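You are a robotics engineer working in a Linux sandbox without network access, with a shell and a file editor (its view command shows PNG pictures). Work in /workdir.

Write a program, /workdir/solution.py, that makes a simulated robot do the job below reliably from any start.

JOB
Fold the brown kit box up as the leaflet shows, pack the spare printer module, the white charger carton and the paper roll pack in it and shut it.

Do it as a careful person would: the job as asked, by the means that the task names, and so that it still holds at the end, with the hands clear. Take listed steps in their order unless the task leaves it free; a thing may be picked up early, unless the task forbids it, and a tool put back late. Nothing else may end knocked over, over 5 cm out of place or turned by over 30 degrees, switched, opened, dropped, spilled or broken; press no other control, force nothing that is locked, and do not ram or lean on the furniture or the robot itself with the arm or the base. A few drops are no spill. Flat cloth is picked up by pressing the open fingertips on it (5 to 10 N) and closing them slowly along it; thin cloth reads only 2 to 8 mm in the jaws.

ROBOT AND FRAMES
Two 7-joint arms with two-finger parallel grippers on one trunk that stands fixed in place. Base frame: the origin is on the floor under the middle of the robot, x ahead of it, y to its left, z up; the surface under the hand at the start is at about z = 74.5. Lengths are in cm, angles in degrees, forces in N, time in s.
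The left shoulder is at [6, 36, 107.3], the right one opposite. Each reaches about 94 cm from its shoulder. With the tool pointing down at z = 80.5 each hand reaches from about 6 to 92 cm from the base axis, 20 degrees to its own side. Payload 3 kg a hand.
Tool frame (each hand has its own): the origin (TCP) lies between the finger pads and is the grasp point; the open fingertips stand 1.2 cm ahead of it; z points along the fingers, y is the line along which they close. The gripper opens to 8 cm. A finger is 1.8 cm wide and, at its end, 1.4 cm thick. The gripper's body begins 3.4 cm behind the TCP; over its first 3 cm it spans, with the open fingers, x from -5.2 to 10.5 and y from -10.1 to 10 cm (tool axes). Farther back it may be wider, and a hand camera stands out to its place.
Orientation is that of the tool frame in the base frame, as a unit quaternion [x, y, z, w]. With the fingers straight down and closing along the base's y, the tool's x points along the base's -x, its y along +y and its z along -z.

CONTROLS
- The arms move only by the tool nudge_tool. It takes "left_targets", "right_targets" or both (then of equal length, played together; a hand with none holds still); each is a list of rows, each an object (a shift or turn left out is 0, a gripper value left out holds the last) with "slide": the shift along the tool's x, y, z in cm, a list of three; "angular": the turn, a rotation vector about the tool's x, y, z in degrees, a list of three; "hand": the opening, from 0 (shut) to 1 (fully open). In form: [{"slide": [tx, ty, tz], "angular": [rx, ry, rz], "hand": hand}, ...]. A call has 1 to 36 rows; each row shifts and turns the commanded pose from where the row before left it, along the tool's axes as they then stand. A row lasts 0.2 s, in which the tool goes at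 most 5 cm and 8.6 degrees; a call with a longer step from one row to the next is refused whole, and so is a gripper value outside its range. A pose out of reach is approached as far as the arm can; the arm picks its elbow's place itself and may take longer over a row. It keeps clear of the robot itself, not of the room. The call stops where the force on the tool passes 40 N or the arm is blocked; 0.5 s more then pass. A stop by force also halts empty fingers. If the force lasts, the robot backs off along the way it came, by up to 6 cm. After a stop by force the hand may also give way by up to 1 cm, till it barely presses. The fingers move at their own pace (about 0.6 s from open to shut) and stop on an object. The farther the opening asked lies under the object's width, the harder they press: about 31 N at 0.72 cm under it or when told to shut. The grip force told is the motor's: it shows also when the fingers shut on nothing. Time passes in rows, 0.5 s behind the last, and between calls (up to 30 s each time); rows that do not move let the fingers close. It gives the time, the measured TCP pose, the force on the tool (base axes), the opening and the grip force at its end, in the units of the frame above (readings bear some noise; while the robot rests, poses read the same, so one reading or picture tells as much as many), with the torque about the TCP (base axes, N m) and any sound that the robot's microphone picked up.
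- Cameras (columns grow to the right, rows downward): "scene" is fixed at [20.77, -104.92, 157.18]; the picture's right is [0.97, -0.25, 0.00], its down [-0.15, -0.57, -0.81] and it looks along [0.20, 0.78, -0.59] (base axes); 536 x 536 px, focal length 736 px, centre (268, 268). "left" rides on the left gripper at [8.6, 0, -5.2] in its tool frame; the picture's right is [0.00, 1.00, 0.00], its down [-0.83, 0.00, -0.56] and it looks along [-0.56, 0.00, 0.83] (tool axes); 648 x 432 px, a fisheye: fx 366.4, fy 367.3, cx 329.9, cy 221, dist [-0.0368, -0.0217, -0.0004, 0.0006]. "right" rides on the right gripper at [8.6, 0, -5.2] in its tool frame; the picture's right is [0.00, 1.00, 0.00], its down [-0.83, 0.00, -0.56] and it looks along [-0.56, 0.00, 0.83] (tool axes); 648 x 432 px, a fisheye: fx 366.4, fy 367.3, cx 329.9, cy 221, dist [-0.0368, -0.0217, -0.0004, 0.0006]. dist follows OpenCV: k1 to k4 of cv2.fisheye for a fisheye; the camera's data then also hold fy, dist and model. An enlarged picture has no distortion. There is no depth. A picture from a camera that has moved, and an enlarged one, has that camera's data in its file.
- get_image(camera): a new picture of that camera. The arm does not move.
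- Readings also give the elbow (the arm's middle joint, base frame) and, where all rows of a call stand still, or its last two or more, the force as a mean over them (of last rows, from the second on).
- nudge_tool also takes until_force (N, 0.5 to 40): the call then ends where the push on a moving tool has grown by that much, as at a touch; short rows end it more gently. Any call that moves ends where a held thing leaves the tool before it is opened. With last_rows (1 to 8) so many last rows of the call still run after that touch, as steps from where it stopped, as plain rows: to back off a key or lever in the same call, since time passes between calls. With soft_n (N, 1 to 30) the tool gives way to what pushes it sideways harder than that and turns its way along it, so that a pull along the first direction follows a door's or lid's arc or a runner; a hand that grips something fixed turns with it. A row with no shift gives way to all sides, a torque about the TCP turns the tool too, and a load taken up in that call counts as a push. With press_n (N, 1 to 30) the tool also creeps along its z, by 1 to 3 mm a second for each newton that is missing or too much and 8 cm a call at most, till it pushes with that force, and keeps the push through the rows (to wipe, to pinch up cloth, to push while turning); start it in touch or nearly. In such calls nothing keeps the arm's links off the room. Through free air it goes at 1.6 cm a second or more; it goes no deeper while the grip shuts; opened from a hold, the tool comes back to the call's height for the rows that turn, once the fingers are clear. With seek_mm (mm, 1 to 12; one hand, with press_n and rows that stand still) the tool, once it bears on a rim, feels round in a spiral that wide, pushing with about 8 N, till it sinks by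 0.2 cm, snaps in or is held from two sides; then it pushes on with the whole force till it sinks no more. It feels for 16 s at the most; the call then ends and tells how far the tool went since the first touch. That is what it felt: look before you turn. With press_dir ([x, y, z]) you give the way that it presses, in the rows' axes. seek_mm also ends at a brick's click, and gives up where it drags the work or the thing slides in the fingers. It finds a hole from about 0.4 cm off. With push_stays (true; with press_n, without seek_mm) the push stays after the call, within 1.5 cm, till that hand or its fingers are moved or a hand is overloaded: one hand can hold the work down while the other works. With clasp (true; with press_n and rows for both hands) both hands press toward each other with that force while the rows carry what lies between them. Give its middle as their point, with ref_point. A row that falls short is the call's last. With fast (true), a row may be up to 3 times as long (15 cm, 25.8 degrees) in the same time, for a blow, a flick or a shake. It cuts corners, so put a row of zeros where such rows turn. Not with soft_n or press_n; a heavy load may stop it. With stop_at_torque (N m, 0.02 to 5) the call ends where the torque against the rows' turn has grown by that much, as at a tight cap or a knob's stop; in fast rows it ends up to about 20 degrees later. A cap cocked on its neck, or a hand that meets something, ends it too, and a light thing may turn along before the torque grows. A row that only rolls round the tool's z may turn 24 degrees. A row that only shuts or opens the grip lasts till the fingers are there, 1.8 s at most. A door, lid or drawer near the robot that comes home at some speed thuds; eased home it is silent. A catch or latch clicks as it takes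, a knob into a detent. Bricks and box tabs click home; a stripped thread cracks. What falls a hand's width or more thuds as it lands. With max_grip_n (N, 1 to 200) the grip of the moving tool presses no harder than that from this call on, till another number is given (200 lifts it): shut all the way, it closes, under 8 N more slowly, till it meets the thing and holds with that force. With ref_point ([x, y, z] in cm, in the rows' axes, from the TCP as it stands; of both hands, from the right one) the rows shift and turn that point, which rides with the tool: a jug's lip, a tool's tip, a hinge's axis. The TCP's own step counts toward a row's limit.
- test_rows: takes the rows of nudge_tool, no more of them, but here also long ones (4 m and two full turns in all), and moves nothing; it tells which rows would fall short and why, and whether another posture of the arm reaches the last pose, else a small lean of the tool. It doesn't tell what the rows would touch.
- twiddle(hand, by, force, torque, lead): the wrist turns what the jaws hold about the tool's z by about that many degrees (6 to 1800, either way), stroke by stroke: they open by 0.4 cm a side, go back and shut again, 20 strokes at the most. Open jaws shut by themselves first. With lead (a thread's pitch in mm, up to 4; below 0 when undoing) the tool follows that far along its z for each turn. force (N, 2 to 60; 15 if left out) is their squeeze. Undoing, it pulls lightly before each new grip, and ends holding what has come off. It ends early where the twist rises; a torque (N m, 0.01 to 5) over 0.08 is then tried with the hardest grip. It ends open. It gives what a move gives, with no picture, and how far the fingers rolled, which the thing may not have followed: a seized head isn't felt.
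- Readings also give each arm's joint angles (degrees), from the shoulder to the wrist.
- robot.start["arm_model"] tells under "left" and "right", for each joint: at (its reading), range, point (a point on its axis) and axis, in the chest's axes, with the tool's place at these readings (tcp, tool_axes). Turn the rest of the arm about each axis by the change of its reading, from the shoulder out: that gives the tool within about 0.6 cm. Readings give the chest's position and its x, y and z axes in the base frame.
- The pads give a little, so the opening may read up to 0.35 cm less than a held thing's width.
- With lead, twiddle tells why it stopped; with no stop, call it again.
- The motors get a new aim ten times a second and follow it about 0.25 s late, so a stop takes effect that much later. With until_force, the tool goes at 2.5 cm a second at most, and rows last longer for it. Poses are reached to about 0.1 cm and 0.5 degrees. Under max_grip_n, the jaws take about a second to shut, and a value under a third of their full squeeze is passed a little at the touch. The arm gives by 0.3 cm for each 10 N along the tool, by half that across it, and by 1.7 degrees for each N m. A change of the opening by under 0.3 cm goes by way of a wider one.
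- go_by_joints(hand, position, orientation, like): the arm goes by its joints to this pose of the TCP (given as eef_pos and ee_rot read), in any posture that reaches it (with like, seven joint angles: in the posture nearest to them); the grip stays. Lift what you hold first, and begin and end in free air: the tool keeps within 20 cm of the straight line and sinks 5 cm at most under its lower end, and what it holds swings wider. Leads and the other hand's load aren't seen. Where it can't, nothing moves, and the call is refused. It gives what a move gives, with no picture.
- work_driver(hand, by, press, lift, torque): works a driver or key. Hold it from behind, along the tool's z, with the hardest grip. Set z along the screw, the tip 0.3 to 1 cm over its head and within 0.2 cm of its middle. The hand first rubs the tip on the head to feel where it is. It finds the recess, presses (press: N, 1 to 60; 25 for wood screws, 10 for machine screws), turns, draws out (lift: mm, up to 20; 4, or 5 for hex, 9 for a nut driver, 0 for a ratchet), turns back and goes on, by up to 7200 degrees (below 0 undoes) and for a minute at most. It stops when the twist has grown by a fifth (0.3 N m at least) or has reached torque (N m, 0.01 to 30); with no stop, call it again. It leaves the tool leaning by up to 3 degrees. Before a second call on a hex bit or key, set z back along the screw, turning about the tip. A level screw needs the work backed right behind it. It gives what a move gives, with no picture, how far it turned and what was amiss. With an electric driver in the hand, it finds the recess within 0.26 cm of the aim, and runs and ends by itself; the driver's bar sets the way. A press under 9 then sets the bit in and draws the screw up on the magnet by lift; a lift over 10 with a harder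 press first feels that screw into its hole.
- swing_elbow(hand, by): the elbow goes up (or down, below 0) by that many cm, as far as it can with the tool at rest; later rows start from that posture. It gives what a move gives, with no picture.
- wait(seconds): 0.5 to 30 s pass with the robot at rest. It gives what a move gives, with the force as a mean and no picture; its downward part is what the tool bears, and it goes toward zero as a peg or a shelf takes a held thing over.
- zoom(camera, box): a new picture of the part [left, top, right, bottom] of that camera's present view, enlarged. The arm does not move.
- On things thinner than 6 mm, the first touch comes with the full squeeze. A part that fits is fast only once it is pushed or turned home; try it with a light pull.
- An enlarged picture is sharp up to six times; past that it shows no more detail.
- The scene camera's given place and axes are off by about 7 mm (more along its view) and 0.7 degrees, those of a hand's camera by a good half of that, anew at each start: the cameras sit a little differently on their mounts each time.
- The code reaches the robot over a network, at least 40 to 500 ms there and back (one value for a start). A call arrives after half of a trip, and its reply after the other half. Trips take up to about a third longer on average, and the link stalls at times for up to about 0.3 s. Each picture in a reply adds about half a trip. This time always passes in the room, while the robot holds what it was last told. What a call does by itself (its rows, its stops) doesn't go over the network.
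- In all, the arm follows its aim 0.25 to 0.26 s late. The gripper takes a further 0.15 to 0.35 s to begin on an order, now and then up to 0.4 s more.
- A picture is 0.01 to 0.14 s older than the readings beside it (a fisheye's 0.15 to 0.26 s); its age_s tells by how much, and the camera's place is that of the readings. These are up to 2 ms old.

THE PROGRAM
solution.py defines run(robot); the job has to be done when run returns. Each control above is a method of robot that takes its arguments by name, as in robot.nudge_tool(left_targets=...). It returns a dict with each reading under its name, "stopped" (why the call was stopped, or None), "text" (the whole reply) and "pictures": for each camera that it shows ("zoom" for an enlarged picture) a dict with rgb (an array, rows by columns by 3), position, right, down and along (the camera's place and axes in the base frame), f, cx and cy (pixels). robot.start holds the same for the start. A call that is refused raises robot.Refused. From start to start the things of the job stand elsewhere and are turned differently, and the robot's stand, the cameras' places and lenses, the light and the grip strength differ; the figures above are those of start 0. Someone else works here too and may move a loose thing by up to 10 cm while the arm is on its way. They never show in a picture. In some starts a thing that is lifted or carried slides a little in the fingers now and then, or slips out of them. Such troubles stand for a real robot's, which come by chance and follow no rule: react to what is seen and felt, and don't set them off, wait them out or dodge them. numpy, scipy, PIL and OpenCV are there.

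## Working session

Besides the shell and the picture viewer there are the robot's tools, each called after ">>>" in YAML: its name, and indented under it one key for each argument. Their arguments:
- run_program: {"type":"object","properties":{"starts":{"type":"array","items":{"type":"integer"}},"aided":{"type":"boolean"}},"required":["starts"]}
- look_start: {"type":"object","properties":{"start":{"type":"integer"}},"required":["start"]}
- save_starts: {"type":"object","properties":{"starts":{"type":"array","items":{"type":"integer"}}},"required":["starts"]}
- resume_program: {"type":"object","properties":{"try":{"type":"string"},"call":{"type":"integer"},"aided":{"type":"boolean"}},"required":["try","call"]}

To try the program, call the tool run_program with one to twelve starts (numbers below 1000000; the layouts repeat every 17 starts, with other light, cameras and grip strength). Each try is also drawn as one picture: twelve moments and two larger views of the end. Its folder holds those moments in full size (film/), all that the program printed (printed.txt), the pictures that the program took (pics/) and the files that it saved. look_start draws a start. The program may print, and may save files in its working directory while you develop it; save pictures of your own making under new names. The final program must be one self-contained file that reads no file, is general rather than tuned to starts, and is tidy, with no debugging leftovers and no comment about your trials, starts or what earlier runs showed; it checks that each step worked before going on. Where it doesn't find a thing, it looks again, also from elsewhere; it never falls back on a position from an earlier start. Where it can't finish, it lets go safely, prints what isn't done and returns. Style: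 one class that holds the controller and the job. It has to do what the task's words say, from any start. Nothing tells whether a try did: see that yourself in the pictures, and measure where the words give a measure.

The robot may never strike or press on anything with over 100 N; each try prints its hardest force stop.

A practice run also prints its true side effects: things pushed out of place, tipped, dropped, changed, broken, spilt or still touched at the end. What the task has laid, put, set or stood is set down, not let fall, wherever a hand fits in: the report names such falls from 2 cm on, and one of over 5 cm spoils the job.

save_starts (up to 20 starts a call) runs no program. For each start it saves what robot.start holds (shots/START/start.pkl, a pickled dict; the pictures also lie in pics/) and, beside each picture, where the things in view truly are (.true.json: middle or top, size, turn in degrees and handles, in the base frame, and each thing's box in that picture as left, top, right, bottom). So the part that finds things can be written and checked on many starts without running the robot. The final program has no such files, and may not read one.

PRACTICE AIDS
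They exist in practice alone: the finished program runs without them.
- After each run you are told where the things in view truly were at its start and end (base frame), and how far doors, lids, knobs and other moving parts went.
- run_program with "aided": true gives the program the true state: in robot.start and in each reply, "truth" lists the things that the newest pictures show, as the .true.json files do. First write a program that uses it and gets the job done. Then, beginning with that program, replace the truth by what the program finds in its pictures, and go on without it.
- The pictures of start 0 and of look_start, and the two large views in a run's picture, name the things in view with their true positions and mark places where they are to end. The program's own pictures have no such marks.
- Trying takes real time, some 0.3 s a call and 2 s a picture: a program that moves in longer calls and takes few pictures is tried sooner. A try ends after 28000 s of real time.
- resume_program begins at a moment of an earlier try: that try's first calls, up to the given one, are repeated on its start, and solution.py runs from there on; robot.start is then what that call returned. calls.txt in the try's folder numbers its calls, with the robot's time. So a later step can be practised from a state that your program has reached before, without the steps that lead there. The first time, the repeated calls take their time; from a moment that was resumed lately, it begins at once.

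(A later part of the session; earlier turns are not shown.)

>>> run_program:
  starts: [36,37,38,39,40,41,42,43]
  aided: true

```text
start 36: the program ran to its end; ended at 859 s after 385 calls; force stops 0; side effects: none; picture: runs/077_start36/film.png
truly, at the start (base frame, cm): brown kit box middle [48.6, -14.1, 74.6], turned 167.0 degrees; spare printer module middle [54.5, 13.3, 76.1], turned 167.0 degrees; brown kit box inside top [48.6, -14.3, 74.8], turned 167.0 degrees; white charger carton middle [31.6, 4.3, 75.9], turned 112.0 degrees; paper roll pack middle [42.6, 13.5, 76.0], turned -54.0 degrees; brown kit box back wall middle [46.3, -24.3, 74.6], turned to -0.0 degrees (shut 90.0, open 0.0); brown kit box lid middle [44.1, -34.1, 74.6], turned to 0.0 degrees (shut 90.0, open 0.0); leaflet middle [73.0, -26.8, 87.8], turned -95.0 degrees; brown kit box left back ear middle [58.2, -27.0, 74.6], turned to 0.0 degrees (shut 90.0, open 0.0); brown kit box left lid wing middle [54.9, -36.8, 74.6], turned to 0.0 degrees (shut 90.0, open 0.0); brown kit box lid flap middle [42.0, -43.3, 74.6], turned to 0.0 degrees (shut 90.0, open 0.0); brown kit box right lid wing middle [33.2, -31.9, 74.6], turned to 0.0 degrees (shut 90.0, open 0.0); brown kit box right back ear middle [34.4, -21.6, 74.6], turned to 0.0 degrees (shut 90.0, open 0.0); brown kit box left side middle [60.5, -16.8, 74.6], turned to 0.0 degrees (shut 90.0, open 0.0); marker pen middle [81.8, 12.0, 75.4], turned 160.0 degrees; brown kit box right side middle [36.7, -11.4, 74.6], turned to 0.0 degrees (shut 90.0, open 0.0)
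truly, at the end (base frame, cm): brown kit box middle [50.2, -1.4, 74.6], turned 176.0 degrees; spare printer module middle [45.1, 0.4, 76.4], turned 177.0 degrees; brown kit box wall top middle [50.6, 6.2, 79.8], turned to 83.1 degrees (shut 90.0, open 0.0); brown kit box front wall middle [50.7, 6.5, 77.2], turned to 89.5 degrees (shut 90.0, open 0.0); brown kit box inner wall middle [50.6, 5.8, 77.3], turned to 96.1 degrees (shut 90.0, open 0.0); brown kit box lid flap middle [50.6, 5.3, 77.1], turned to 85.4 degrees (shut 90.0, open 0.0); brown kit box right side middle [40.6, -0.8, 77.2], turned to 90.5 degrees (shut 90.0, open 0.0); brown kit box lid middle [50.1, -2.1, 79.5], turned to 94.4 degrees (shut 90.0, open 0.0); brown kit box right lid wing middle [41.1, -1.3, 77.5], turned to 92.9 degrees (shut 90.0, open 0.0); leaflet middle [73.0, -26.8, 87.8], turned -95.0 degrees; long card divider middle [44.8, -80.5, 77.0], turned 0.0 degrees; brown kit box left side middle [59.8, -2.0, 77.2], turned to 89.6 degrees (shut 90.0, open 0.0); short card divider middle [44.8, -85.0, 77.0], turned 0.0 degrees
truly, parts that move: brown kit box back wall turns from 90 (shut) to 0 (open) degrees: -0 at the start, -6.5 to 90.5 on the way, 87.7 at the end; brown kit box lid turns from 90 (shut) to 0 (open) degrees: 0 at the start, -0.6 to 94.4 on the way, 94.4 at the end; brown kit box left back ear turns from 90 (shut) to 0 (open) degrees: 0 at the start, -49.7 to 145.9 on the way, 89.6 at the end; brown kit box left lid wing turns from 90 (shut) to 0 (open) degrees: 0 at the start, 0 to 167.5 on the way, 94.1 at the end; brown kit box lid flap turns from 90 (shut) to 0 (open) degrees: 0 at the start, 0 to 118.8 on the way, 85.4 at the end; brown kit box right lid wing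 turns from 90 (shut) to 0 (open) degrees: 0 at the start, 0 to 164.6 on the way, 92.9 at the end; brown kit box right back ear turns from 90 (shut) to 0 (open) degrees: 0 at the start, -53.3 to 158.3 on the way, 89.5 at the end; brown kit box left side turns from 90 (shut) to 0 (open) degrees: 0 at the start, 0 to 152.5 on the way, 89.6 at the end
The box is folded, packed and shut.

start 37: the program ran to its end; ended at 848 s after 357 calls; force stops 0; side effects: none; picture: runs/077_start37/film.png
truly, at the start (base frame, cm): brown kit box middle [60.0, -9.9, 74.6], turned 175.0 degrees; spare printer module middle [67.6, 24.9, 76.1], turned 148.0 degrees; brown kit box inside top [60.0, -10.0, 74.8], turned 175.0 degrees; white charger carton middle [50.9, 13.4, 75.9], turned -171.0 degrees; paper roll pack middle [42.6, 27.2, 76.0], turned 110.0 degrees; brown kit box back wall middle [59.1, -20.3, 74.6], turned to -0.0 degrees (shut 90.0, open 0.0); brown kit box lid middle [58.3, -30.2, 74.6], turned to 0.0 degrees (shut 90.0, open 0.0); brown kit box right back ear middle [47.0, -19.2, 74.6], turned to 0.0 degrees (shut 90.0, open 0.0); brown kit box left back ear middle [71.3, -21.3, 74.6], turned to 0.0 degrees (shut 90.0, open 0.0); brown kit box right side middle [47.8, -8.8, 74.6], turned to 0.0 degrees (shut 90.0, open 0.0); brown kit box right lid wing middle [47.2, -29.6, 74.6], turned to 0.0 degrees (shut 90.0, open 0.0); brown kit box left side middle [72.2, -10.9, 74.6], turned to 0.0 degrees (shut 90.0, open 0.0); brown kit box left lid wing middle [69.4, -31.5, 74.6], turned to 0.0 degrees (shut 90.0, open 0.0); brown kit box front wall middle [60.9, 0.6, 74.6], turned to -0.0 degrees (shut 90.0, open 0.0); brown kit box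 lid flap middle [57.5, -39.7, 74.6], turned to 0.0 degrees (shut 90.0, open 0.0); brown kit box inner wall middle [61.3, 6.3, 74.6], turned to -0.0 degrees (shut 90.0, open 0.0)
truly, at the end (base frame, cm): brown kit box middle [49.8, -2.0, 74.6], turned 176.0 degrees; spare printer module middle [45.0, -0.4, 76.4], turned 177.0 degrees; brown kit box wall top middle [50.3, 5.6, 79.8], turned to 85.3 degrees (shut 90.0, open 0.0); brown kit box right front ear middle [43.6, 6.0, 77.2], turned to 89.6 degrees (shut 90.0, open 0.0); brown kit box front wall middle [50.3, 6.0, 77.2], turned to 89.5 degrees (shut 90.0, open 0.0); long card divider middle [54.8, -70.5, 77.0], turned 0.0 degrees; brown kit box inner wall middle [50.3, 5.2, 77.3], turned to 93.9 degrees (shut 90.0, open 0.0); brown kit box lid flap middle [50.3, 4.8, 77.0], turned to 85.0 degrees (shut 90.0, open 0.0); short card divider middle [54.8, -75.0, 77.0], turned 0.0 degrees; divider holder middle [54.8, -75.0, 75.4], turned -90.0 degrees; brown kit box right side middle [40.2, -1.3, 77.2], turned to 90.6 degrees (shut 90.0, open 0.0); brown kit box lid middle [49.8, -2.7, 79.4], turned to 94.7 degrees (shut 90.0, open 0.0); brown kit box right lid wing middle [40.7, -1.8, 77.5], turned to 92.7 degrees (shut 90.0, open 0.0); short card divider middle [54.8, -79.5, 77.0], turned 0.0 degrees; brown kit box left side middle [59.5, -2.6, 77.2], turned to 89.7 degrees (shut 90.0, open 0.0)
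truly, parts that move: brown kit box back wall turns from 90 (shut) to 0 (open) degrees: -0 at the start, -8.2 to 90.5 on the way, 87.7 at the end; brown kit box lid turns from 90 (shut) to 0 (open) degrees: 0 at the start, -0.5 to 94.7 on the way, 94.7 at the end; brown kit box right back ear turns from 90 (shut) to 0 (open) degrees: 0 at the start, -53.4 to 156 on the way, 89.5 at the end; brown kit box left back ear turns from 90 (shut) to 0 (open) degrees: 0 at the start, -42.1 to 149.6 on the way, 89.6 at the end; brown kit box right side turns from 90 (shut) to 0 (open) degrees: 0 at the start, -0.3 to 153.2 on the way, 90.6 at the end; brown kit box right lid wing turns from 90 (shut) to 0 (open) degrees: 0 at the start, 0 to 164.9 on the way, 92.7 at the end; brown kit box left side turns from 90 (shut) to 0 (open) degrees: 0 at the start, 0 to 150.5 on the way, 89.7 at the end; brown kit box left lid wing turns from 90 (shut) to 0 (open) degrees: 0 at the start, 0 to 164.5 on the way, 92 at the end
pack the charger carton: the charger carton is no longer where it was seen
The box is folded, packed and shut.

start 38: the program ran to its end; ended at 850 s after 330 calls; force stops 0; side effects: none; picture: runs/077_start38/film.png
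truly, at the start (base frame, cm): brown kit box middle [41.2, -12.5, 74.6], turned 163.0 degrees; spare printer module middle [60.2, 15.9, 76.1], turned -143.0 degrees; brown kit box inside top [41.2, -12.6, 74.8], turned 163.0 degrees; white charger carton middle [46.8, 19.5, 75.9], turned 86.0 degrees; paper roll pack middle [37.7, 16.5, 76.0], turned -37.0 degrees; leaflet middle [76.4, -18.3, 87.8], turned -87.0 degrees; brown kit box left back ear middle [49.9, -26.0, 74.6], turned to 0.0 degrees (shut 90.0, open 0.0); brown kit box left side middle [52.9, -16.0, 74.6], turned to 0.0 degrees (shut 90.0, open 0.0); brown kit box left lid wing middle [45.9, -35.6, 74.6], turned to 0.0 degrees (shut 90.0, open 0.0); brown kit box left front ear middle [55.9, -5.9, 74.6], turned to -0.0 degrees (shut 90.0, open 0.0); brown kit box back wall middle [38.2, -22.5, 74.6], turned to -0.0 degrees (shut 90.0, open 0.0); brown kit box lid middle [35.3, -32.0, 74.6], turned to -0.0 degrees (shut 90.0, open 0.0); brown kit box front wall middle [44.2, -2.4, 74.6], turned to -0.0 degrees (shut 90.0, open 0.0); brown kit box inner wall middle [45.9, 3.0, 74.6], turned to -0.0 degrees (shut 90.0, open 0.0); brown kit box lid flap middle [32.6, -41.1, 74.6], turned to 0.0 degrees (shut 90.0, open 0.0); brown kit box wall top middle [45.1, 0.3, 74.6], turned to -0.0 degrees (shut 90.0, open 0.0)
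truly, at the end (base frame, cm): brown kit box middle [50.1, -1.6, 74.6], turned 176.0 degrees; spare printer module middle [45.2, -0.2, 76.4], turned 174.0 degrees; long card divider middle [44.8, -70.5, 77.0], turned 0.0 degrees; brown kit box wall top middle [50.6, 6.0, 79.8], turned to 85.5 degrees (shut 90.0, open 0.0); brown kit box right front ear middle [43.9, 6.4, 77.2], turned to 89.6 degrees (shut 90.0, open 0.0); brown kit box front wall middle [50.6, 6.3, 77.2], turned to 89.5 degrees (shut 90.0, open 0.0); brown kit box inner wall middle [50.6, 5.6, 77.3], turned to 93.7 degrees (shut 90.0, open 0.0); brown kit box lid flap middle [50.6, 5.1, 77.1], turned to 85.3 degrees (shut 90.0, open 0.0); short card divider middle [44.8, -75.0, 77.0], turned 0.0 degrees; divider holder middle [44.8, -75.0, 75.4], turned -90.0 degrees; brown kit box right side middle [40.5, -1.0, 77.2], turned to 90.7 degrees (shut 90.0, open 0.0); brown kit box lid middle [50.1, -2.3, 79.5], turned to 94.5 degrees (shut 90.0, open 0.0); short card divider middle [44.8, -79.5, 77.0], turned 0.0 degrees; brown kit box right lid wing middle [41.0, -1.5, 77.5], turned to 93.2 degrees (shut 90.0, open 0.0); brown kit box left side middle [59.7, -2.3, 77.2], turned to 90.5 degrees (shut 90.0, open 0.0)
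truly, parts that move: brown kit box left back ear turns from 90 (shut) to 0 (open) degrees: 0 at the start, -51.4 to 152.4 on the way, 89.5 at the end; brown kit box left side turns from 90 (shut) to 0 (open) degrees: 0 at the start, 0 to 153 on the way, 90.5 at the end; brown kit box left lid wing turns from 90 (shut) to 0 (open) degrees: 0 at the start, 0 to 161.2 on the way, 91.3 at the end; brown kit box left front ear turns from 90 (shut) to 0 (open) degrees: -0 at the start, -52.7 to 156.1 on the way, 89.6 at the end; brown kit box back wall turns from 90 (shut) to 0 (open) degrees: -0 at the start, -6.3 to 90.5 on the way, 87.7 at the end; brown kit box lid turns from 90 (shut) to 0 (open) degrees: -0 at the start, -0.5 to 94.5 on the way, 94.5 at the end; brown kit box front wall turns from 90 (shut) to 0 (open) degrees: -0 at the start, -0 to 90.5 on the way, 89.5 at the end; brown kit box inner wall turns from 90 (shut) to 0 (open) degrees: -0 at the start, -0 to 108.4 on the way, 93.7 at the end
The box is folded, packed and shut.

start 39: the program ran to its end; ended at 914 s after 408 calls; force stops 1, the hardest at 40 N; side effects: none; picture: runs/077_start39/film.png
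truly, at the start (base frame, cm): brown kit box middle [48.4, -15.5, 74.6], turned -179.0 degrees; spare printer module middle [61.4, 11.8, 76.1], turned -77.0 degrees; brown kit box inside top [48.4, -15.6, 74.8], turned -179.0 degrees; white charger carton middle [47.5, 15.0, 75.9], turned 87.0 degrees; paper roll pack middle [49.7, 26.7, 76.0], turned 41.0 degrees; leaflet middle [78.9, -21.0, 87.8], turned -97.0 degrees; brown kit box left back ear middle [60.8, -25.6, 74.6], turned to 0.0 degrees (shut 90.0, open 0.0); brown kit box left lid wing middle [60.0, -35.9, 74.6], turned to 0.0 degrees (shut 90.0, open 0.0); brown kit box back wall middle [48.6, -25.9, 74.6], turned to -0.0 degrees (shut 90.0, open 0.0); brown kit box left side middle [60.6, -15.1, 74.6], turned to 0.0 degrees (shut 90.0, open 0.0); brown kit box lid middle [48.9, -35.9, 74.6], turned to 0.0 degrees (shut 90.0, open 0.0); marker pen middle [86.8, 22.0, 75.4], turned 160.0 degrees; brown kit box lid flap middle [49.1, -45.4, 74.6], turned to 0.0 degrees (shut 90.0, open 0.0); brown kit box inner wall middle [48.0, 0.7, 74.6], turned to -0.0 degrees (shut 90.0, open 0.0); brown kit box left front ear middle [60.3, -4.7, 74.6], turned to -0.0 degrees (shut 90.0, open 0.0); brown kit box right lid wing middle [37.7, -36.5, 74.6], turned to 0.0 degrees (shut 90.0, open 0.0)
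truly, at the end (base frame, cm): brown kit box middle [49.9, -1.7, 74.6], turned 176.0 degrees; spare printer module middle [45.7, -0.3, 76.4], turned -5.0 degrees; brown kit box wall top middle [50.5, 5.9, 79.8], turned to 81.9 degrees (shut 90.0, open 0.0); long card divider middle [49.8, -70.5, 77.0], turned 0.0 degrees; brown kit box right front ear middle [43.8, 6.4, 77.2], turned to 89.6 degrees (shut 90.0, open 0.0); brown kit box front wall middle [50.5, 6.2, 77.2], turned to 89.5 degrees (shut 90.0, open 0.0); brown kit box inner wall middle [50.4, 5.5, 77.3], turned to 97.3 degrees (shut 90.0, open 0.0); brown kit box lid flap middle [50.4, 5.1, 77.1], turned to 85.4 degrees (shut 90.0, open 0.0); short card divider middle [49.8, -75.0, 77.0], turned 0.0 degrees; divider holder middle [49.8, -75.0, 75.4], turned -90.0 degrees; brown kit box right side middle [40.3, -1.0, 77.2], turned to 89.9 degrees (shut 90.0, open 0.0); brown kit box lid middle [49.9, -2.4, 79.5], turned to 94.3 degrees (shut 90.0, open 0.0); brown kit box right lid wing middle [40.8, -1.5, 77.5], turned to 91.6 degrees (shut 90.0, open 0.0); short card divider middle [49.8, -79.5, 77.0], turned 0.0 degrees; brown kit box left side middle [59.6, -2.4, 77.2], turned to 89.6 degrees (shut 90.0, open 0.0)
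truly, parts that move: brown kit box left back ear turns from 90 (shut) to 0 (open) degrees: 0 at the start, -40.9 to 151 on the way, 89.5 at the end; brown kit box left lid wing turns from 90 (shut) to 0 (open) degrees: 0 at the start, 0 to 164.8 on the way, 92.3 at the end; brown kit box back wall turns from 90 (shut) to 0 (open) degrees: -0 at the start, -7.5 to 90.5 on the way, 87.6 at the end; brown kit box left side turns from 90 (shut) to 0 (open) degrees: 0 at the start, 0 to 150.7 on the way, 89.6 at the end; brown kit box lid turns from 90 (shut) to 0 (open) degrees: 0 at the start, -0.6 to 94.4 on the way, 94.3 at the end; brown kit box lid flap turns from 90 (shut) to 0 (open) degrees: 0 at the start, 0 to 111.7 on the way, 85.4 at the end; brown kit box inner wall turns from 90 (shut) to 0 (open) degrees: -0 at the start, -0 to 111.9 on the way, 97.3 at the end; brown kit box left front ear turns from 90 (shut) to 0 (open) degrees: -0 at the start, -44.3 to 154.5 on the way, 89.6 at the end
fold the near side: the blank does not slide to its station
fold the back wall: stopped in row 2 (left hand): the force on the tool passed its limit at 40 N (the readings are from after the stop); the commanded pose is now the measured one
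The box is folded, packed and shut.

start 40: the program ran to its end; ended at 871 s after 384 calls; force stops 0; side effects: none; picture: runs/077_start40/film.png
truly, at the start (base frame, cm): brown kit box middle [43.1, -12.7, 74.6], turned 168.0 degrees; spare printer module middle [67.7, -6.2, 76.1], turned 168.0 degrees; brown kit box inside top [43.1, -12.9, 74.8], turned 168.0 degrees; white charger carton middle [51.5, 12.8, 75.9], turned -51.0 degrees; paper roll pack middle [37.4, 15.2, 76.0], turned -96.0 degrees; brown kit box back wall middle [40.9, -23.0, 74.6], turned to -0.0 degrees (shut 90.0, open 0.0); brown kit box left back ear middle [52.8, -25.5, 74.6], turned to 0.0 degrees (shut 90.0, open 0.0); brown kit box left lid wing middle [49.6, -35.4, 74.6], turned to 0.0 degrees (shut 90.0, open 0.0); brown kit box lid middle [38.7, -32.7, 74.6], turned to -0.0 degrees (shut 90.0, open 0.0); brown kit box left side middle [55.0, -15.3, 74.6], turned to 0.0 degrees (shut 90.0, open 0.0); brown kit box lid flap middle [36.7, -42.0, 74.6], turned to 0.0 degrees (shut 90.0, open 0.0); brown kit box right back ear middle [29.0, -20.3, 74.6], turned to 0.0 degrees (shut 90.0, open 0.0); brown kit box right lid wing middle [27.8, -30.6, 74.6], turned to 0.0 degrees (shut 90.0, open 0.0); brown kit box inner wall middle [46.6, 3.1, 74.6], turned to -0.0 degrees (shut 90.0, open 0.0); brown kit box wall top middle [46.0, 0.3, 74.6], turned to -0.0 degrees (shut 90.0, open 0.0); brown kit box right side middle [31.2, -10.1, 74.6], turned to -0.0 degrees (shut 90.0, open 0.0)
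truly, at the end (base frame, cm): brown kit box middle [50.2, -1.7, 74.6], turned 177.0 degrees; spare printer module middle [45.4, -0.1, 76.4], turned 173.0 degrees; brown kit box wall top middle [50.6, 5.9, 79.8], turned to 86.9 degrees (shut 90.0, open 0.0); brown kit box front wall middle [50.7, 6.3, 77.2], turned to 89.4 degrees (shut 90.0, open 0.0); brown kit box inner wall middle [50.6, 5.5, 77.3], turned to 92.3 degrees (shut 90.0, open 0.0); brown kit box lid flap middle [50.6, 5.1, 77.1], turned to 85.2 degrees (shut 90.0, open 0.0); brown kit box right side middle [40.6, -1.1, 77.2], turned to 90.4 degrees (shut 90.0, open 0.0); brown kit box lid middle [50.2, -2.4, 79.5], turned to 94.5 degrees (shut 90.0, open 0.0); brown kit box right lid wing middle [41.1, -1.6, 77.5], turned to 92.1 degrees (shut 90.0, open 0.0); long card divider middle [49.8, -80.5, 77.0], turned 0.0 degrees; brown kit box left side middle [59.8, -2.2, 77.2], turned to 90.0 degrees (shut 90.0, open 0.0); short card divider middle [49.8, -85.0, 77.0], turned 0.0 degrees
truly, parts that move: brown kit box back wall turns from 90 (shut) to 0 (open) degrees: -0 at the start, -6.6 to 90.5 on the way, 87.7 at the end; brown kit box left back ear turns from 90 (shut) to 0 (open) degrees: 0 at the start, -50.1 to 151.3 on the way, 89.5 at the end; brown kit box left lid wing turns from 90 (shut) to 0 (open) degrees: 0 at the start, 0 to 163.4 on the way, 92.3 at the end; brown kit box lid turns from 90 (shut) to 0 (open) degrees: -0 at the start, -0.6 to 94.5 on the way, 94.5 at the end; brown kit box left side turns from 90 (shut) to 0 (open) degrees: 0 at the start, 0 to 152.7 on the way, 90 at the end; brown kit box lid flap turns from 90 (shut) to 0 (open) degrees: 0 at the start, 0 to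 113.8 on the way, 85.2 at the end; brown kit box right back ear turns from 90 (shut) to 0 (open) degrees: 0 at the start, -52.3 to 153.2 on the way, 89.5 at the end; brown kit box right lid wing turns from 90 (shut) to 0 (open) degrees: 0 at the start, 0 to 162.9 on the way, 92.1 at the end
The box is folded, packed and shut.

start 41: the program ran to its end; ended at 969 s after 373 calls; force stops 0; side effects: none; picture: runs/077_start41/film.png
truly, at the start (base frame, cm): brown kit box middle [55.0, -20.4, 74.6], turned 153.0 degrees; spare printer module middle [61.0, 24.9, 76.1], turned 99.0 degrees; brown kit box inside top [54.9, -20.5, 74.8], turned 153.0 degrees; white charger carton middle [54.7, 6.5, 75.9], turned 115.0 degrees; paper roll pack middle [44.6, 7.9, 76.0], turned 88.0 degrees; brown kit box back wall middle [50.1, -29.7, 74.6], turned to -0.0 degrees (shut 90.0, open 0.0); brown kit box lid middle [45.6, -38.5, 74.6], turned to -0.0 degrees (shut 90.0, open 0.0); brown kit box right back ear middle [39.3, -24.0, 74.6], turned to 0.0 degrees (shut 90.0, open 0.0); brown kit box right lid wing middle [35.5, -33.7, 74.6], turned to 0.0 degrees (shut 90.0, open 0.0); brown kit box left back ear middle [61.0, -35.2, 74.6], turned to 0.0 degrees (shut 90.0, open 0.0); brown kit box right side middle [44.1, -14.8, 74.6], turned to 0.0 degrees (shut 90.0, open 0.0); brown kit box left lid wing middle [55.3, -43.9, 74.6], turned to 0.0 degrees (shut 90.0, open 0.0); brown kit box left side middle [65.8, -26.0, 74.6], turned to 0.0 degrees (shut 90.0, open 0.0); brown kit box lid flap middle [41.2, -47.0, 74.6], turned to 0.0 degrees (shut 90.0, open 0.0); brown kit box front wall middle [59.8, -11.1, 74.6], turned to -0.0 degrees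 (shut 90.0, open 0.0); brown kit box right front ear middle [48.9, -5.4, 74.6], turned to -0.0 degrees (shut 90.0, open 0.0)
truly, at the end (base frame, cm): brown kit box middle [50.0, -1.4, 74.6], turned 176.0 degrees; spare printer module middle [45.3, 0.2, 76.4], turned 177.0 degrees; brown kit box wall top middle [50.4, 6.2, 79.8], turned to 85.4 degrees (shut 90.0, open 0.0); brown kit box front wall middle [50.5, 6.5, 77.2], turned to 89.5 degrees (shut 90.0, open 0.0); brown kit box inner wall middle [50.4, 5.8, 77.3], turned to 94.0 degrees (shut 90.0, open 0.0); brown kit box lid flap middle [50.4, 5.4, 77.1], turned to 85.0 degrees (shut 90.0, open 0.0); long card divider middle [54.8, -75.5, 77.0], turned 0.0 degrees; brown kit box right side middle [40.4, -0.8, 77.2], turned to 91.0 degrees (shut 90.0, open 0.0); brown kit box lid middle [49.9, -2.1, 79.5], turned to 94.5 degrees (shut 90.0, open 0.0); brown kit box right lid wing middle [40.8, -1.3, 77.5], turned to 92.5 degrees (shut 90.0, open 0.0); short card divider middle [54.8, -80.0, 77.0], turned 0.0 degrees; brown kit box left side middle [59.6, -2.0, 77.2], turned to 89.6 degrees (shut 90.0, open 0.0); divider holder middle [54.8, -80.0, 75.4], turned -90.0 degrees; short card divider middle [54.8, -84.5, 77.0], turned 0.0 degrees
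truly, parts that move: brown kit box back wall turns from 90 (shut) to 0 (open) degrees: -0 at the start, -12 to 90.5 on the way, 87.7 at the end; brown kit box lid turns from 90 (shut) to 0 (open) degrees: -0 at the start, -0.5 to 94.5 on the way, 94.5 at the end; brown kit box right back ear turns from 90 (shut) to 0 (open) degrees: 0 at the start, -55.3 to 154 on the way, 89.5 at the end; brown kit box right lid wing turns from 90 (shut) to 0 (open) degrees: 0 at the start, 0 to 164.2 on the way, 92.5 at the end; brown kit box left back ear turns from 90 (shut) to 0 (open) degrees: 0 at the start, -37.2 to 157.4 on the way, 89.5 at the end; brown kit box right side turns from 90 (shut) to 0 (open) degrees: 0 at the start, -0.5 to 153.7 on the way, 91 at the end; brown kit box left lid wing turns from 90 (shut) to 0 (open) degrees: 0 at the start, 0 to 163.9 on the way, 92.3 at the end; brown kit box left side turns from 90 (shut) to 0 (open) degrees: 0 at the start, 0 to 149.7 on the way, 89.6 at the end
The box is folded, packed and shut.

start 42: the program ran to its end; ended at 973 s after 366 calls; force stops 0; side effects: none; picture: runs/077_start42/film.png
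truly, at the start (base frame, cm): brown kit box middle [52.4, -18.3, 74.6], turned 161.0 degrees; spare printer module middle [75.4, 2.8, 76.1], turned -22.0 degrees; brown kit box inside top [52.4, -18.4, 74.8], turned 161.0 degrees; white charger carton middle [57.1, 8.4, 75.9], turned -5.0 degrees; paper roll pack middle [46.5, 18.2, 76.0], turned 124.0 degrees; brown kit box left back ear middle [60.7, -32.0, 74.6], turned to 0.0 degrees (shut 90.0, open 0.0); brown kit box back wall middle [49.1, -28.2, 74.6], turned to -0.0 degrees (shut 90.0, open 0.0); brown kit box left lid wing middle [56.4, -41.5, 74.6], turned to 0.0 degrees (shut 90.0, open 0.0); brown kit box left side middle [64.0, -22.2, 74.6], turned to 0.0 degrees (shut 90.0, open 0.0); brown kit box lid middle [45.9, -37.6, 74.6], turned to 0.0 degrees (shut 90.0, open 0.0); leaflet middle [81.8, -28.6, 87.8], turned -104.0 degrees; brown kit box right back ear middle [37.6, -24.2, 74.6], turned to 0.0 degrees (shut 90.0, open 0.0); brown kit box lid flap middle [42.9, -46.6, 74.6], turned to 0.0 degrees (shut 90.0, open 0.0); brown kit box left front ear middle [67.4, -12.2, 74.6], turned to -0.0 degrees (shut 90.0, open 0.0); brown kit box right lid wing middle [35.2, -34.3, 74.6], turned to 0.0 degrees (shut 90.0, open 0.0); brown kit box front wall middle [55.8, -8.3, 74.6], turned to -0.0 degrees (shut 90.0, open 0.0)
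truly, at the end (base frame, cm): brown kit box middle [50.0, -1.1, 74.6], turned 176.0 degrees; spare printer module middle [45.5, 0.4, 76.4], turned -4.0 degrees; brown kit box wall top middle [50.5, 6.5, 79.8], turned to 83.3 degrees (shut 90.0, open 0.0); brown kit box front wall middle [50.6, 6.8, 77.2], turned to 89.5 degrees (shut 90.0, open 0.0); brown kit box inner wall middle [50.5, 6.1, 77.3], turned to 95.9 degrees (shut 90.0, open 0.0); brown kit box lid flap middle [50.5, 5.6, 77.1], turned to 85.4 degrees (shut 90.0, open 0.0); brown kit box right side middle [40.5, -0.5, 77.2], turned to 90.9 degrees (shut 90.0, open 0.0); brown kit box lid middle [50.0, -1.8, 79.5], turned to 94.3 degrees (shut 90.0, open 0.0); brown kit box right lid wing middle [40.9, -1.0, 77.5], turned to 93.1 degrees (shut 90.0, open 0.0); long card divider middle [49.8, -80.5, 77.0], turned 0.0 degrees; brown kit box left side middle [59.7, -1.7, 77.2], turned to 90.0 degrees (shut 90.0, open 0.0); short card divider middle [49.8, -85.0, 77.0], turned 0.0 degrees
truly, parts that move: brown kit box left back ear turns from 90 (shut) to 0 (open) degrees: 0 at the start, -52 to 150.4 on the way, 89.5 at the end; brown kit box back wall turns from 90 (shut) to 0 (open) degrees: -0 at the start, -8.2 to 90.6 on the way, 87.7 at the end; brown kit box left lid wing turns from 90 (shut) to 0 (open) degrees: 0 at the start, 0 to 165.8 on the way, 94.3 at the end; brown kit box left side turns from 90 (shut) to 0 (open) degrees: 0 at the start, 0 to 153.1 on the way, 90 at the end; brown kit box lid turns from 90 (shut) to 0 (open) degrees: 0 at the start, -0.5 to 94.3 on the way, 94.3 at the end; brown kit box right back ear turns from 90 (shut) to 0 (open) degrees: 0 at the start, -54.7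 to 161.3 on the way, 89.9 at the end; brown kit box lid flap turns from 90 (shut) to 0 (open) degrees: 0 at the start, 0 to 110.8 on the way, 85.4 at the end; brown kit box left front ear turns from 90 (shut) to 0 (open) degrees: -0 at the start, -53.1 to 152.4 on the way, 89.6 at the end
The box is folded, packed and shut.

start 43: the program ran to its end; ended at 104 s after 53 calls; force stops 0; side effects: none; picture: runs/077_start43/film.png
truly, at the start (base frame, cm): brown kit box middle [44.1, -21.1, 74.6], turned -180.0 degrees; spare printer module middle [61.7, 18.9, 76.1], turned -98.0 degrees; brown kit box inside top [44.1, -21.2, 74.8], turned -180.0 degrees; white charger carton middle [56.8, 3.1, 75.9], turned 105.0 degrees; paper roll pack middle [48.2, 13.7, 76.0], turned 115.0 degrees; brown kit box back wall middle [44.1, -31.5, 74.6], turned to -0.0 degrees (shut 90.0, open 0.0); brown kit box left back ear middle [56.3, -31.5, 74.6], turned to 0.0 degrees (shut 90.0, open 0.0); brown kit box left side middle [56.4, -21.1, 74.6], turned to 0.0 degrees (shut 90.0, open 0.0); brown kit box lid middle [44.1, -41.5, 74.6], turned to 0.0 degrees (shut 90.0, open 0.0); brown kit box left lid wing middle [55.3, -41.8, 74.6], turned to 0.0 degrees (shut 90.0, open 0.0); brown kit box right back ear middle [31.9, -31.5, 74.6], turned to 0.0 degrees (shut 90.0, open 0.0); brown kit box right side middle [31.9, -21.1, 74.6], turned to 0.0 degrees (shut 90.0, open 0.0); brown kit box right lid wing middle [33.0, -41.8, 74.6], turned to 0.0 degrees (shut 90.0, open 0.0); brown kit box front wall middle [44.1, -10.6, 74.6], turned to -0.0 degrees (shut 90.0, open 0.0); brown kit box lid flap middle [44.1, -51.0, 74.6], turned to 0.0 degrees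 (shut 90.0, open 0.0); brown kit box left front ear middle [56.3, -10.6, 74.6], turned to -0.0 degrees (shut 90.0, open 0.0)
truly, at the end (base frame, cm): brown kit box middle [44.1, -21.1, 74.6], turned -180.0 degrees; spare printer module middle [61.7, 18.9, 76.1], turned -98.0 degrees; brown kit box inside top [44.1, -21.2, 74.8], turned -180.0 degrees; white charger carton middle [56.8, 3.1, 75.9], turned 105.0 degrees; paper roll pack middle [48.2, 13.7, 76.0], turned 115.0 degrees; brown kit box lid flap middle [44.1, -51.0, 74.6], turned to 0.0 degrees (shut 90.0, open 0.0); brown kit box lid middle [44.1, -41.5, 74.6], turned to 0.0 degrees (shut 90.0, open 0.0); brown kit box right lid wing middle [33.0, -41.8, 74.6], turned to 0.0 degrees (shut 90.0, open 0.0); brown kit box left lid wing middle [55.3, -41.8, 74.6], turned to 0.0 degrees (shut 90.0, open 0.0); brown kit box back wall middle [44.1, -31.5, 74.6], turned to -0.0 degrees (shut 90.0, open 0.0); brown kit box right back ear middle [31.9, -31.5, 74.6], turned to 0.0 degrees (shut 90.0, open 0.0); brown kit box left back ear middle [56.3, -31.5, 74.6], turned to 0.0 degrees (shut 90.0, open 0.0); brown kit box right side middle [31.9, -21.1, 74.6], turned to 0.0 degrees (shut 90.0, open 0.0); brown kit box left side middle [56.4, -21.1, 74.6], turned to 0.0 degrees (shut 90.0, open 0.0); long card divider middle [49.8, -80.5, 77.0], turned 0.0 degrees; brown kit box inner wall middle [44.1, -4.9, 74.6], turned to -0.0 degrees (shut 90.0, open 0.0)
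truly, parts that move: brown kit box back wall turns from 90 (shut) to 0 (open) degrees: -0 at the start, -0 to -0 on the way, -0 at the end; brown kit box left back ear turns from 90 (shut) to 0 (open) degrees: 0 at the start, 0 to 0 on the way, 0 at the end; brown kit box left side turns from 90 (shut) to 0 (open) degrees: 0 at the start, 0 to 0 on the way, 0 at the end; brown kit box lid turns from 90 (shut) to 0 (open) degrees: 0 at the start, 0 to 0 on the way, 0 at the end; brown kit box left lid wing turns from 90 (shut) to 0 (open) degrees: 0 at the start, 0 to 0 on the way, 0 at the end; brown kit box right back ear turns from 90 (shut) to 0 (open) degrees: 0 at the start, 0 to 0 on the way, 0 at the end; brown kit box right side turns from 90 (shut) to 0 (open) degrees: 0 at the start, 0 to 0 on the way, 0 at the end; brown kit box right lid wing turns from 90 (shut) to 0 (open) degrees: 0 at the start, 0 to 0 on the way, 0 at the end
find the blank: did not take
find the blank: did not take
find the blank: did not take
find the blank: did not take
#52 the blank FAILED [0.9 6.1 0. ] 
Not done: find the blank; clear the work area; fold the near side; fold the far side; fold the far front ear; fold the near front ear; fold and lock the front wall; fold the near back ear; fold the far back ear; fold the back wall; fold the far wing; fold the flap; fold the near wing; pack the printer module; pack the charger carton; pack the paper roll pack; shut the lid.
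```

```bash
cd /workdir; ls; ls runs | tail -20; wc -l src/*; cat src/a_head.py
```

```text
base.py
e.py
e1.py
exp.sh
exp_ears.py
exp_sides.py
f.sh
kin.py
l2.sh
last.sh
lg.sh
main.py
maps.py
mk.sh
ortho.py
pics
rep.sh
runs
shots
solution.py
src
src_063
src_066
src_068
src_071
src_072
start0
steps.py
steps_ok_055.py
sub.py
t_22.py
t_col.py
t_find.py
t_fit.py
t_hov.py
t_hov2.py
t_lay.py
t_loc.py
t_mod.py
t_see.py
t_sh.py
x.sh
x1.py
x2.py
072_start22
072_start29
072_start30
073_start22
073_start31
073_start32
073_start33
073_start34
073_start35
074_start34
075_start34
076_start22
077_start36
077_start37
077_start38
077_start39
077_start40
077_start41
077_start42
077_start43
  183 src/a_head.py
  202 src/b_ctl.py
  285 src/c_see.py
  754 src/d_job.py
   83 src/dev.py
 1507 total
"""Folds the kit box as its leaflet shows, packs three things in it and shuts it.

Lengths are in cm, angles in degrees, forces in N. The box frame has its origin on the table under
the middle of the box's floor; Y points to the front wall and X to the far side, away from the robot.
"""
from types import SimpleNamespace

import cv2
import numpy as np
from scipy.ndimage import map_coordinates
from scipy.optimize import approx_fprime, minimize
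from scipy.spatial.transform import Rotation

X, Y, UP = np.eye(3)
DOWN = -UP
TABLE = 74.5
HANDS = ('left', 'right')

# The robot, with points of the hand in its tool frame.
SHOULDER = {'left': np.array([6., 36.]), 'right': np.array([6., -36.])}
LEAST_HEADING = {'left': -45., 'right': 70.}  # where each wrist's range of camera headings begins
TIP = np.array([0, 0, 1.2])
BACK_CORNER = np.array([-.9, 0, 1.2])  # the fingertips' edge away from the camera
CAMERA_CORNER = np.array([.9, 0, 1.2])
CAMERA = np.array([8.6, 0, -5.2])
CAMERA_AXES = np.array([[0, 1, 0], [-.8272, 0, -.562], [-.562, 0, .8272]]).T
HAND_OUTLINE = np.array([(x, y, -3.4) for x in (-3, 3) for y in (-10.1, 10.1)] + [(10.5, -2, -3.4), (10.5, 2, -3.4)]
                        + [(x, y, -18) for x in (-6, 6) for y in (-6, 6)])
WIDEST = 8.

# The blank, lying flat: each panel's parent, a point of its crease, its outward direction, its outline.
CARD = .28
PANELS = {
    'floor': (None, None, None, [(-9.65, -7.88), (9.65, -7.88), (9.65, 7.88), (-9.65, 7.88)]),
    'front wall': ('floor', (0, 7.88), Y, [(-9.75, 7.88), (9.75, 7.88), (9.75, 13), (-9.75, 13)]),
    'wall top': ('front wall', (0, 13), Y, [(-9.35, 13), (9.35, 13), (9.35, 13.7), (-9.35, 13.7)]),
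    'inner wall': ('wall top', (0, 13.7), Y, [(-9.35, 13.7), (9.35, 13.7), (9.1, 18.65), (-9.1, 18.65)]),
    'back wall': ('floor', (0, -7.88), -Y, [(-9.65, -7.88), (9.65, -7.88), (9.65, -13.05), (-9.65, -13.05)]),
    'lid': ('back wall', (0, -13.05), -Y, [(-9.2, -13.05), (9.2, -13.05), (9.2, -27.85), (-9.2, -27.85)]),
    'flap': ('lid', (0, -27.85), -Y, [(-8.7, -27.85), (8.7, -27.85), (7.5, -32.15), (-7.5, -32.15)]),
}
SIDES = {'near': -1, 'far': 1}
ENDS = {'back': -1, 'front': 1}
for _side, _x in SIDES.items():
    PANELS[f'{_side} side'] = ('floor', (9.66 * _x, 0), X * _x, np.multiply(
        [(9.66, -7.7), (14.7, -7.7), (14.7, 7.7), (9.66, 7.7)], (_x, 1)))
    PANELS[f'{_side} wing'] = ('lid', (9.2 * _x, 0), X * _x, np.multiply(
        [(9.2, -13.7), (10, -13.9), (10.9, -14.5), (11.8, -15.5), (12.7, -16.9), (13.45, -18.4),
         (13.45, -25.6), (9.2, -27.25)], (_x, 1)))
    PANELS[f'{_side} tab'] = ('inner wall', (0, 18.65), Y, np.multiply(
        [(3.6, 18.65), (7, 18.65), (6.8, 18.95), (3.8, 18.95)], (_x, 1)))
    for _end, _y in ENDS.items():
        PANELS[f'{_side} {_end} ear'] = (f'{_side} side', (0, 7.55 * _y), Y * _y, np.multiply(
            [(9.95, 7.55), (14.55, 7.55), (14.55, 11.6), (13.55, 13.55), (9.95, 13.55)], (_x, _y)))

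# What is packed: size (the jaws close across its second figure), by how much it looks smaller, place in
# the box, how far off its middle it is gripped, and how far the fingertips reach down its sides.
MODULE, CARTON, ROLLS = 'printer module', 'charger carton', 'paper roll pack'
THINGS = {
    MODULE: SimpleNamespace(size=(7.1, 5.6, 3.2), slimmer=(.8, .7, .1), place=(-4.7, 1.25), off=0., depth=1.6),
    CARTON: SimpleNamespace(size=(7., 4.5, 2.8), slimmer=(0, 0, 0), place=(0., -4.5), off=.6, depth=1.5),
    ROLLS: SimpleNamespace(size=(6., 5.7, 3.), slimmer=(0, 0, 0), place=(5.1, 1.2), off=0., depth=1.9),
}

# The places (x, y, heading) at which both arms can work on the box without meeting each other,
# with the points of the box frame that card or hands reach there on the leaflet's side.
STATIONS = {
    'near side': ((42, -10, -5), [(15.5, 13.5, 0), (15.5, -13.5, 0), (14.5, -25.6, 0)]),
    'far side': ((42, -16, -8), [(26.2, -3.5, 2.6), (26.2, -7.5, 2.6), (15.5, 13.5, 0), (14.5, -25.6, 0)]),
    'far front ear': ((42, -16, -8), [(24.2, 18, 4), (21.4, 20.8, 4), (24.8, 7.1, 5.3), (14.5, -25.6, 0)]),
    'walls': ((42, -16, -8), [(10.5, 19, 0), (14, -13.5, 0), (14.5, -25.6, 0)]),
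    'far back ear': ((42, -16, -8), [(25.4, -9, 7.2), (25.4, -15, 7.2), (14.5, -25.6, 0)]),
    'far wing': ((43, -8, -5), [(21.2, -19, 0), (21.2, -25, 0), (11, 8, 0)]),
    'lid': ((50, -2, -5), [(11.5, 8, 0), (12.5, -8, 0), (12.5, -36, 0)]),
}
LEAFLET_SLOPE = .65  # how far its face leans back for each cm of height

# Pictures are redrawn as maps of the table's plane, with a colour class for each cell.
CELL = .125
UNSEEN, MAT, BROWN, PALE, GREEN, BLUE, YELLOW, RED, DARK = range(9)


def unit(vector):
    return np.asarray(vector, float) / np.linalg.norm(vector)


def cos_sin(angle):
    return np.cos(np.radians(angle)), np.sin(np.radians(angle))


def level(heading):
    """The level unit vector with this heading."""
    return np.array([*cos_sin(heading), 0.])


def upright(angle):
    """The unit vector of the YZ plane that is raised from Y by this angle."""
    return np.array([0., *cos_sin(angle)])


def turn(axis, angle):
    return Rotation.from_rotvec(unit(axis) * angle, degrees=True).as_matrix()


def pointing_down(camera, toward=X, lean=0.):
    """Tool axes with the fingers down and the camera on the given side, the hand leant toward a side."""
    return turn(np.cross(UP, toward), lean) @ np.column_stack([camera, np.cross(DOWN, camera), DOWN])


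def rows_along(start, way, step, swing):
    """Rows of nudge_tool along a list of (position, axes[, opening]), each with where it leads."""
    (position, axes), rows = start, []
    for goal, goal_axes, *opening in way:
        spin = Rotation.from_matrix(axes.T @ goal_axes).as_rotvec(degrees=True)
        count = max(1, int(np.ceil(max(np.linalg.norm(goal - position) / step, np.linalg.norm(spin) / swing))))
        shift = (goal - position) / count
        for _ in range(count):
            row = {'slide': (axes.T @ shift).tolist(), 'angular': (spin / count).tolist()}
            if opening:
                row['hand'] = float(np.clip(opening[0] / WIDEST, 0, 1))
            position = position + shift
            axes = axes @ Rotation.from_rotvec(spin / count, degrees=True).as_matrix()
            rows.append((row, position, axes, *opening))
    return rows


def project(picture, rays):
    """Pixels of a fisheye picture for rays given in the camera's axes."""
    radius = np.maximum(np.hypot(rays[..., 0], rays[..., 1]), 1e-9)
    angle = np.arctan2(radius, rays[..., 2])
    scale = angle * np.polyval([*picture['dist'][::-1], 1], angle ** 2) / radius
    return np.stack([picture['cx'] - .5 + picture['f'] * rays[..., 0] * scale,
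                     picture['cy'] - .5 + picture['fy'] * rays[..., 1] * scale], -1).astype(np.float32)


def shadow(points, eye):
    """Where points seem to lie on the table as seen from the eye."""
    return eye[:2] + (points[..., :2] - eye[:2]) * (eye[2] - TABLE) / (eye[2] - points[..., 2:])


def placed(points, place):
    """Base coordinates of points of a body that stands on the table at (x, y, heading)."""
    return np.asarray(points, float) @ turn(UP, place[2]).T + [place[0], place[1], TABLE]


def folded(folds):
    """Each panel's rotation and shift from its flat position, for the given crease angles.

    The roll-over goes with the front wall, which only stands upright once it is locked.
    """
    frames = {}
    folds = {**folds, 'wall top': np.interp(folds['front wall'], (10, 50, 80), (0, 40, 81)),
             'inner wall': np.interp(folds['front wall'], (50, 80), (0, 99))}
    for name, (parent, crease, outward, _) in PANELS.items():
        if parent is None:
            frames[name] = np.eye(3), np.zeros(3)
            continue
        axes, shift = frames[parent]
        hinge, bend = np.array([*crease, CARD / 2]), turn(np.cross(outward, UP), folds[name])
        frames[name] = axes @ bend, shift + axes @ (hinge - bend @ hinge)
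    return frames


def prism(outline, height):
    return np.array([[(*corner, z) for corner in outline] for z in (0, height)], float)


def body_of(name, margin=0.):
    """The corners of a convex body that looks like this thing, standing at the origin."""
    length, width, height = np.subtract(THINGS[name].size, THINGS[name].slimmer) + (2 * margin, 2 * margin, 0)
    if name != ROLLS:
        return prism([(x * length / 2, y * width / 2) for x in (-1, 1) for y in (-1, 1)], height)
    return np.array([(x * (length - height + height * np.sin(t)) / 2, y * width / 2, height / 2 * (1 + np.cos(t)))
                     for x in (-1, 1) for y in (-1, 1) for t in np.linspace(0, np.pi, 7)])


def disc_mean(mask, radius):
    """The share of set cells within this radius of each cell."""
    size = 2 * int(radius / CELL) + 1
    disc = cv2.getStructuringElement(cv2.MORPH_ELLIPSE, (size, size)).astype(np.float32)
    return cv2.filter2D(mask.astype(np.float32), -1, disc / disc.sum())
```

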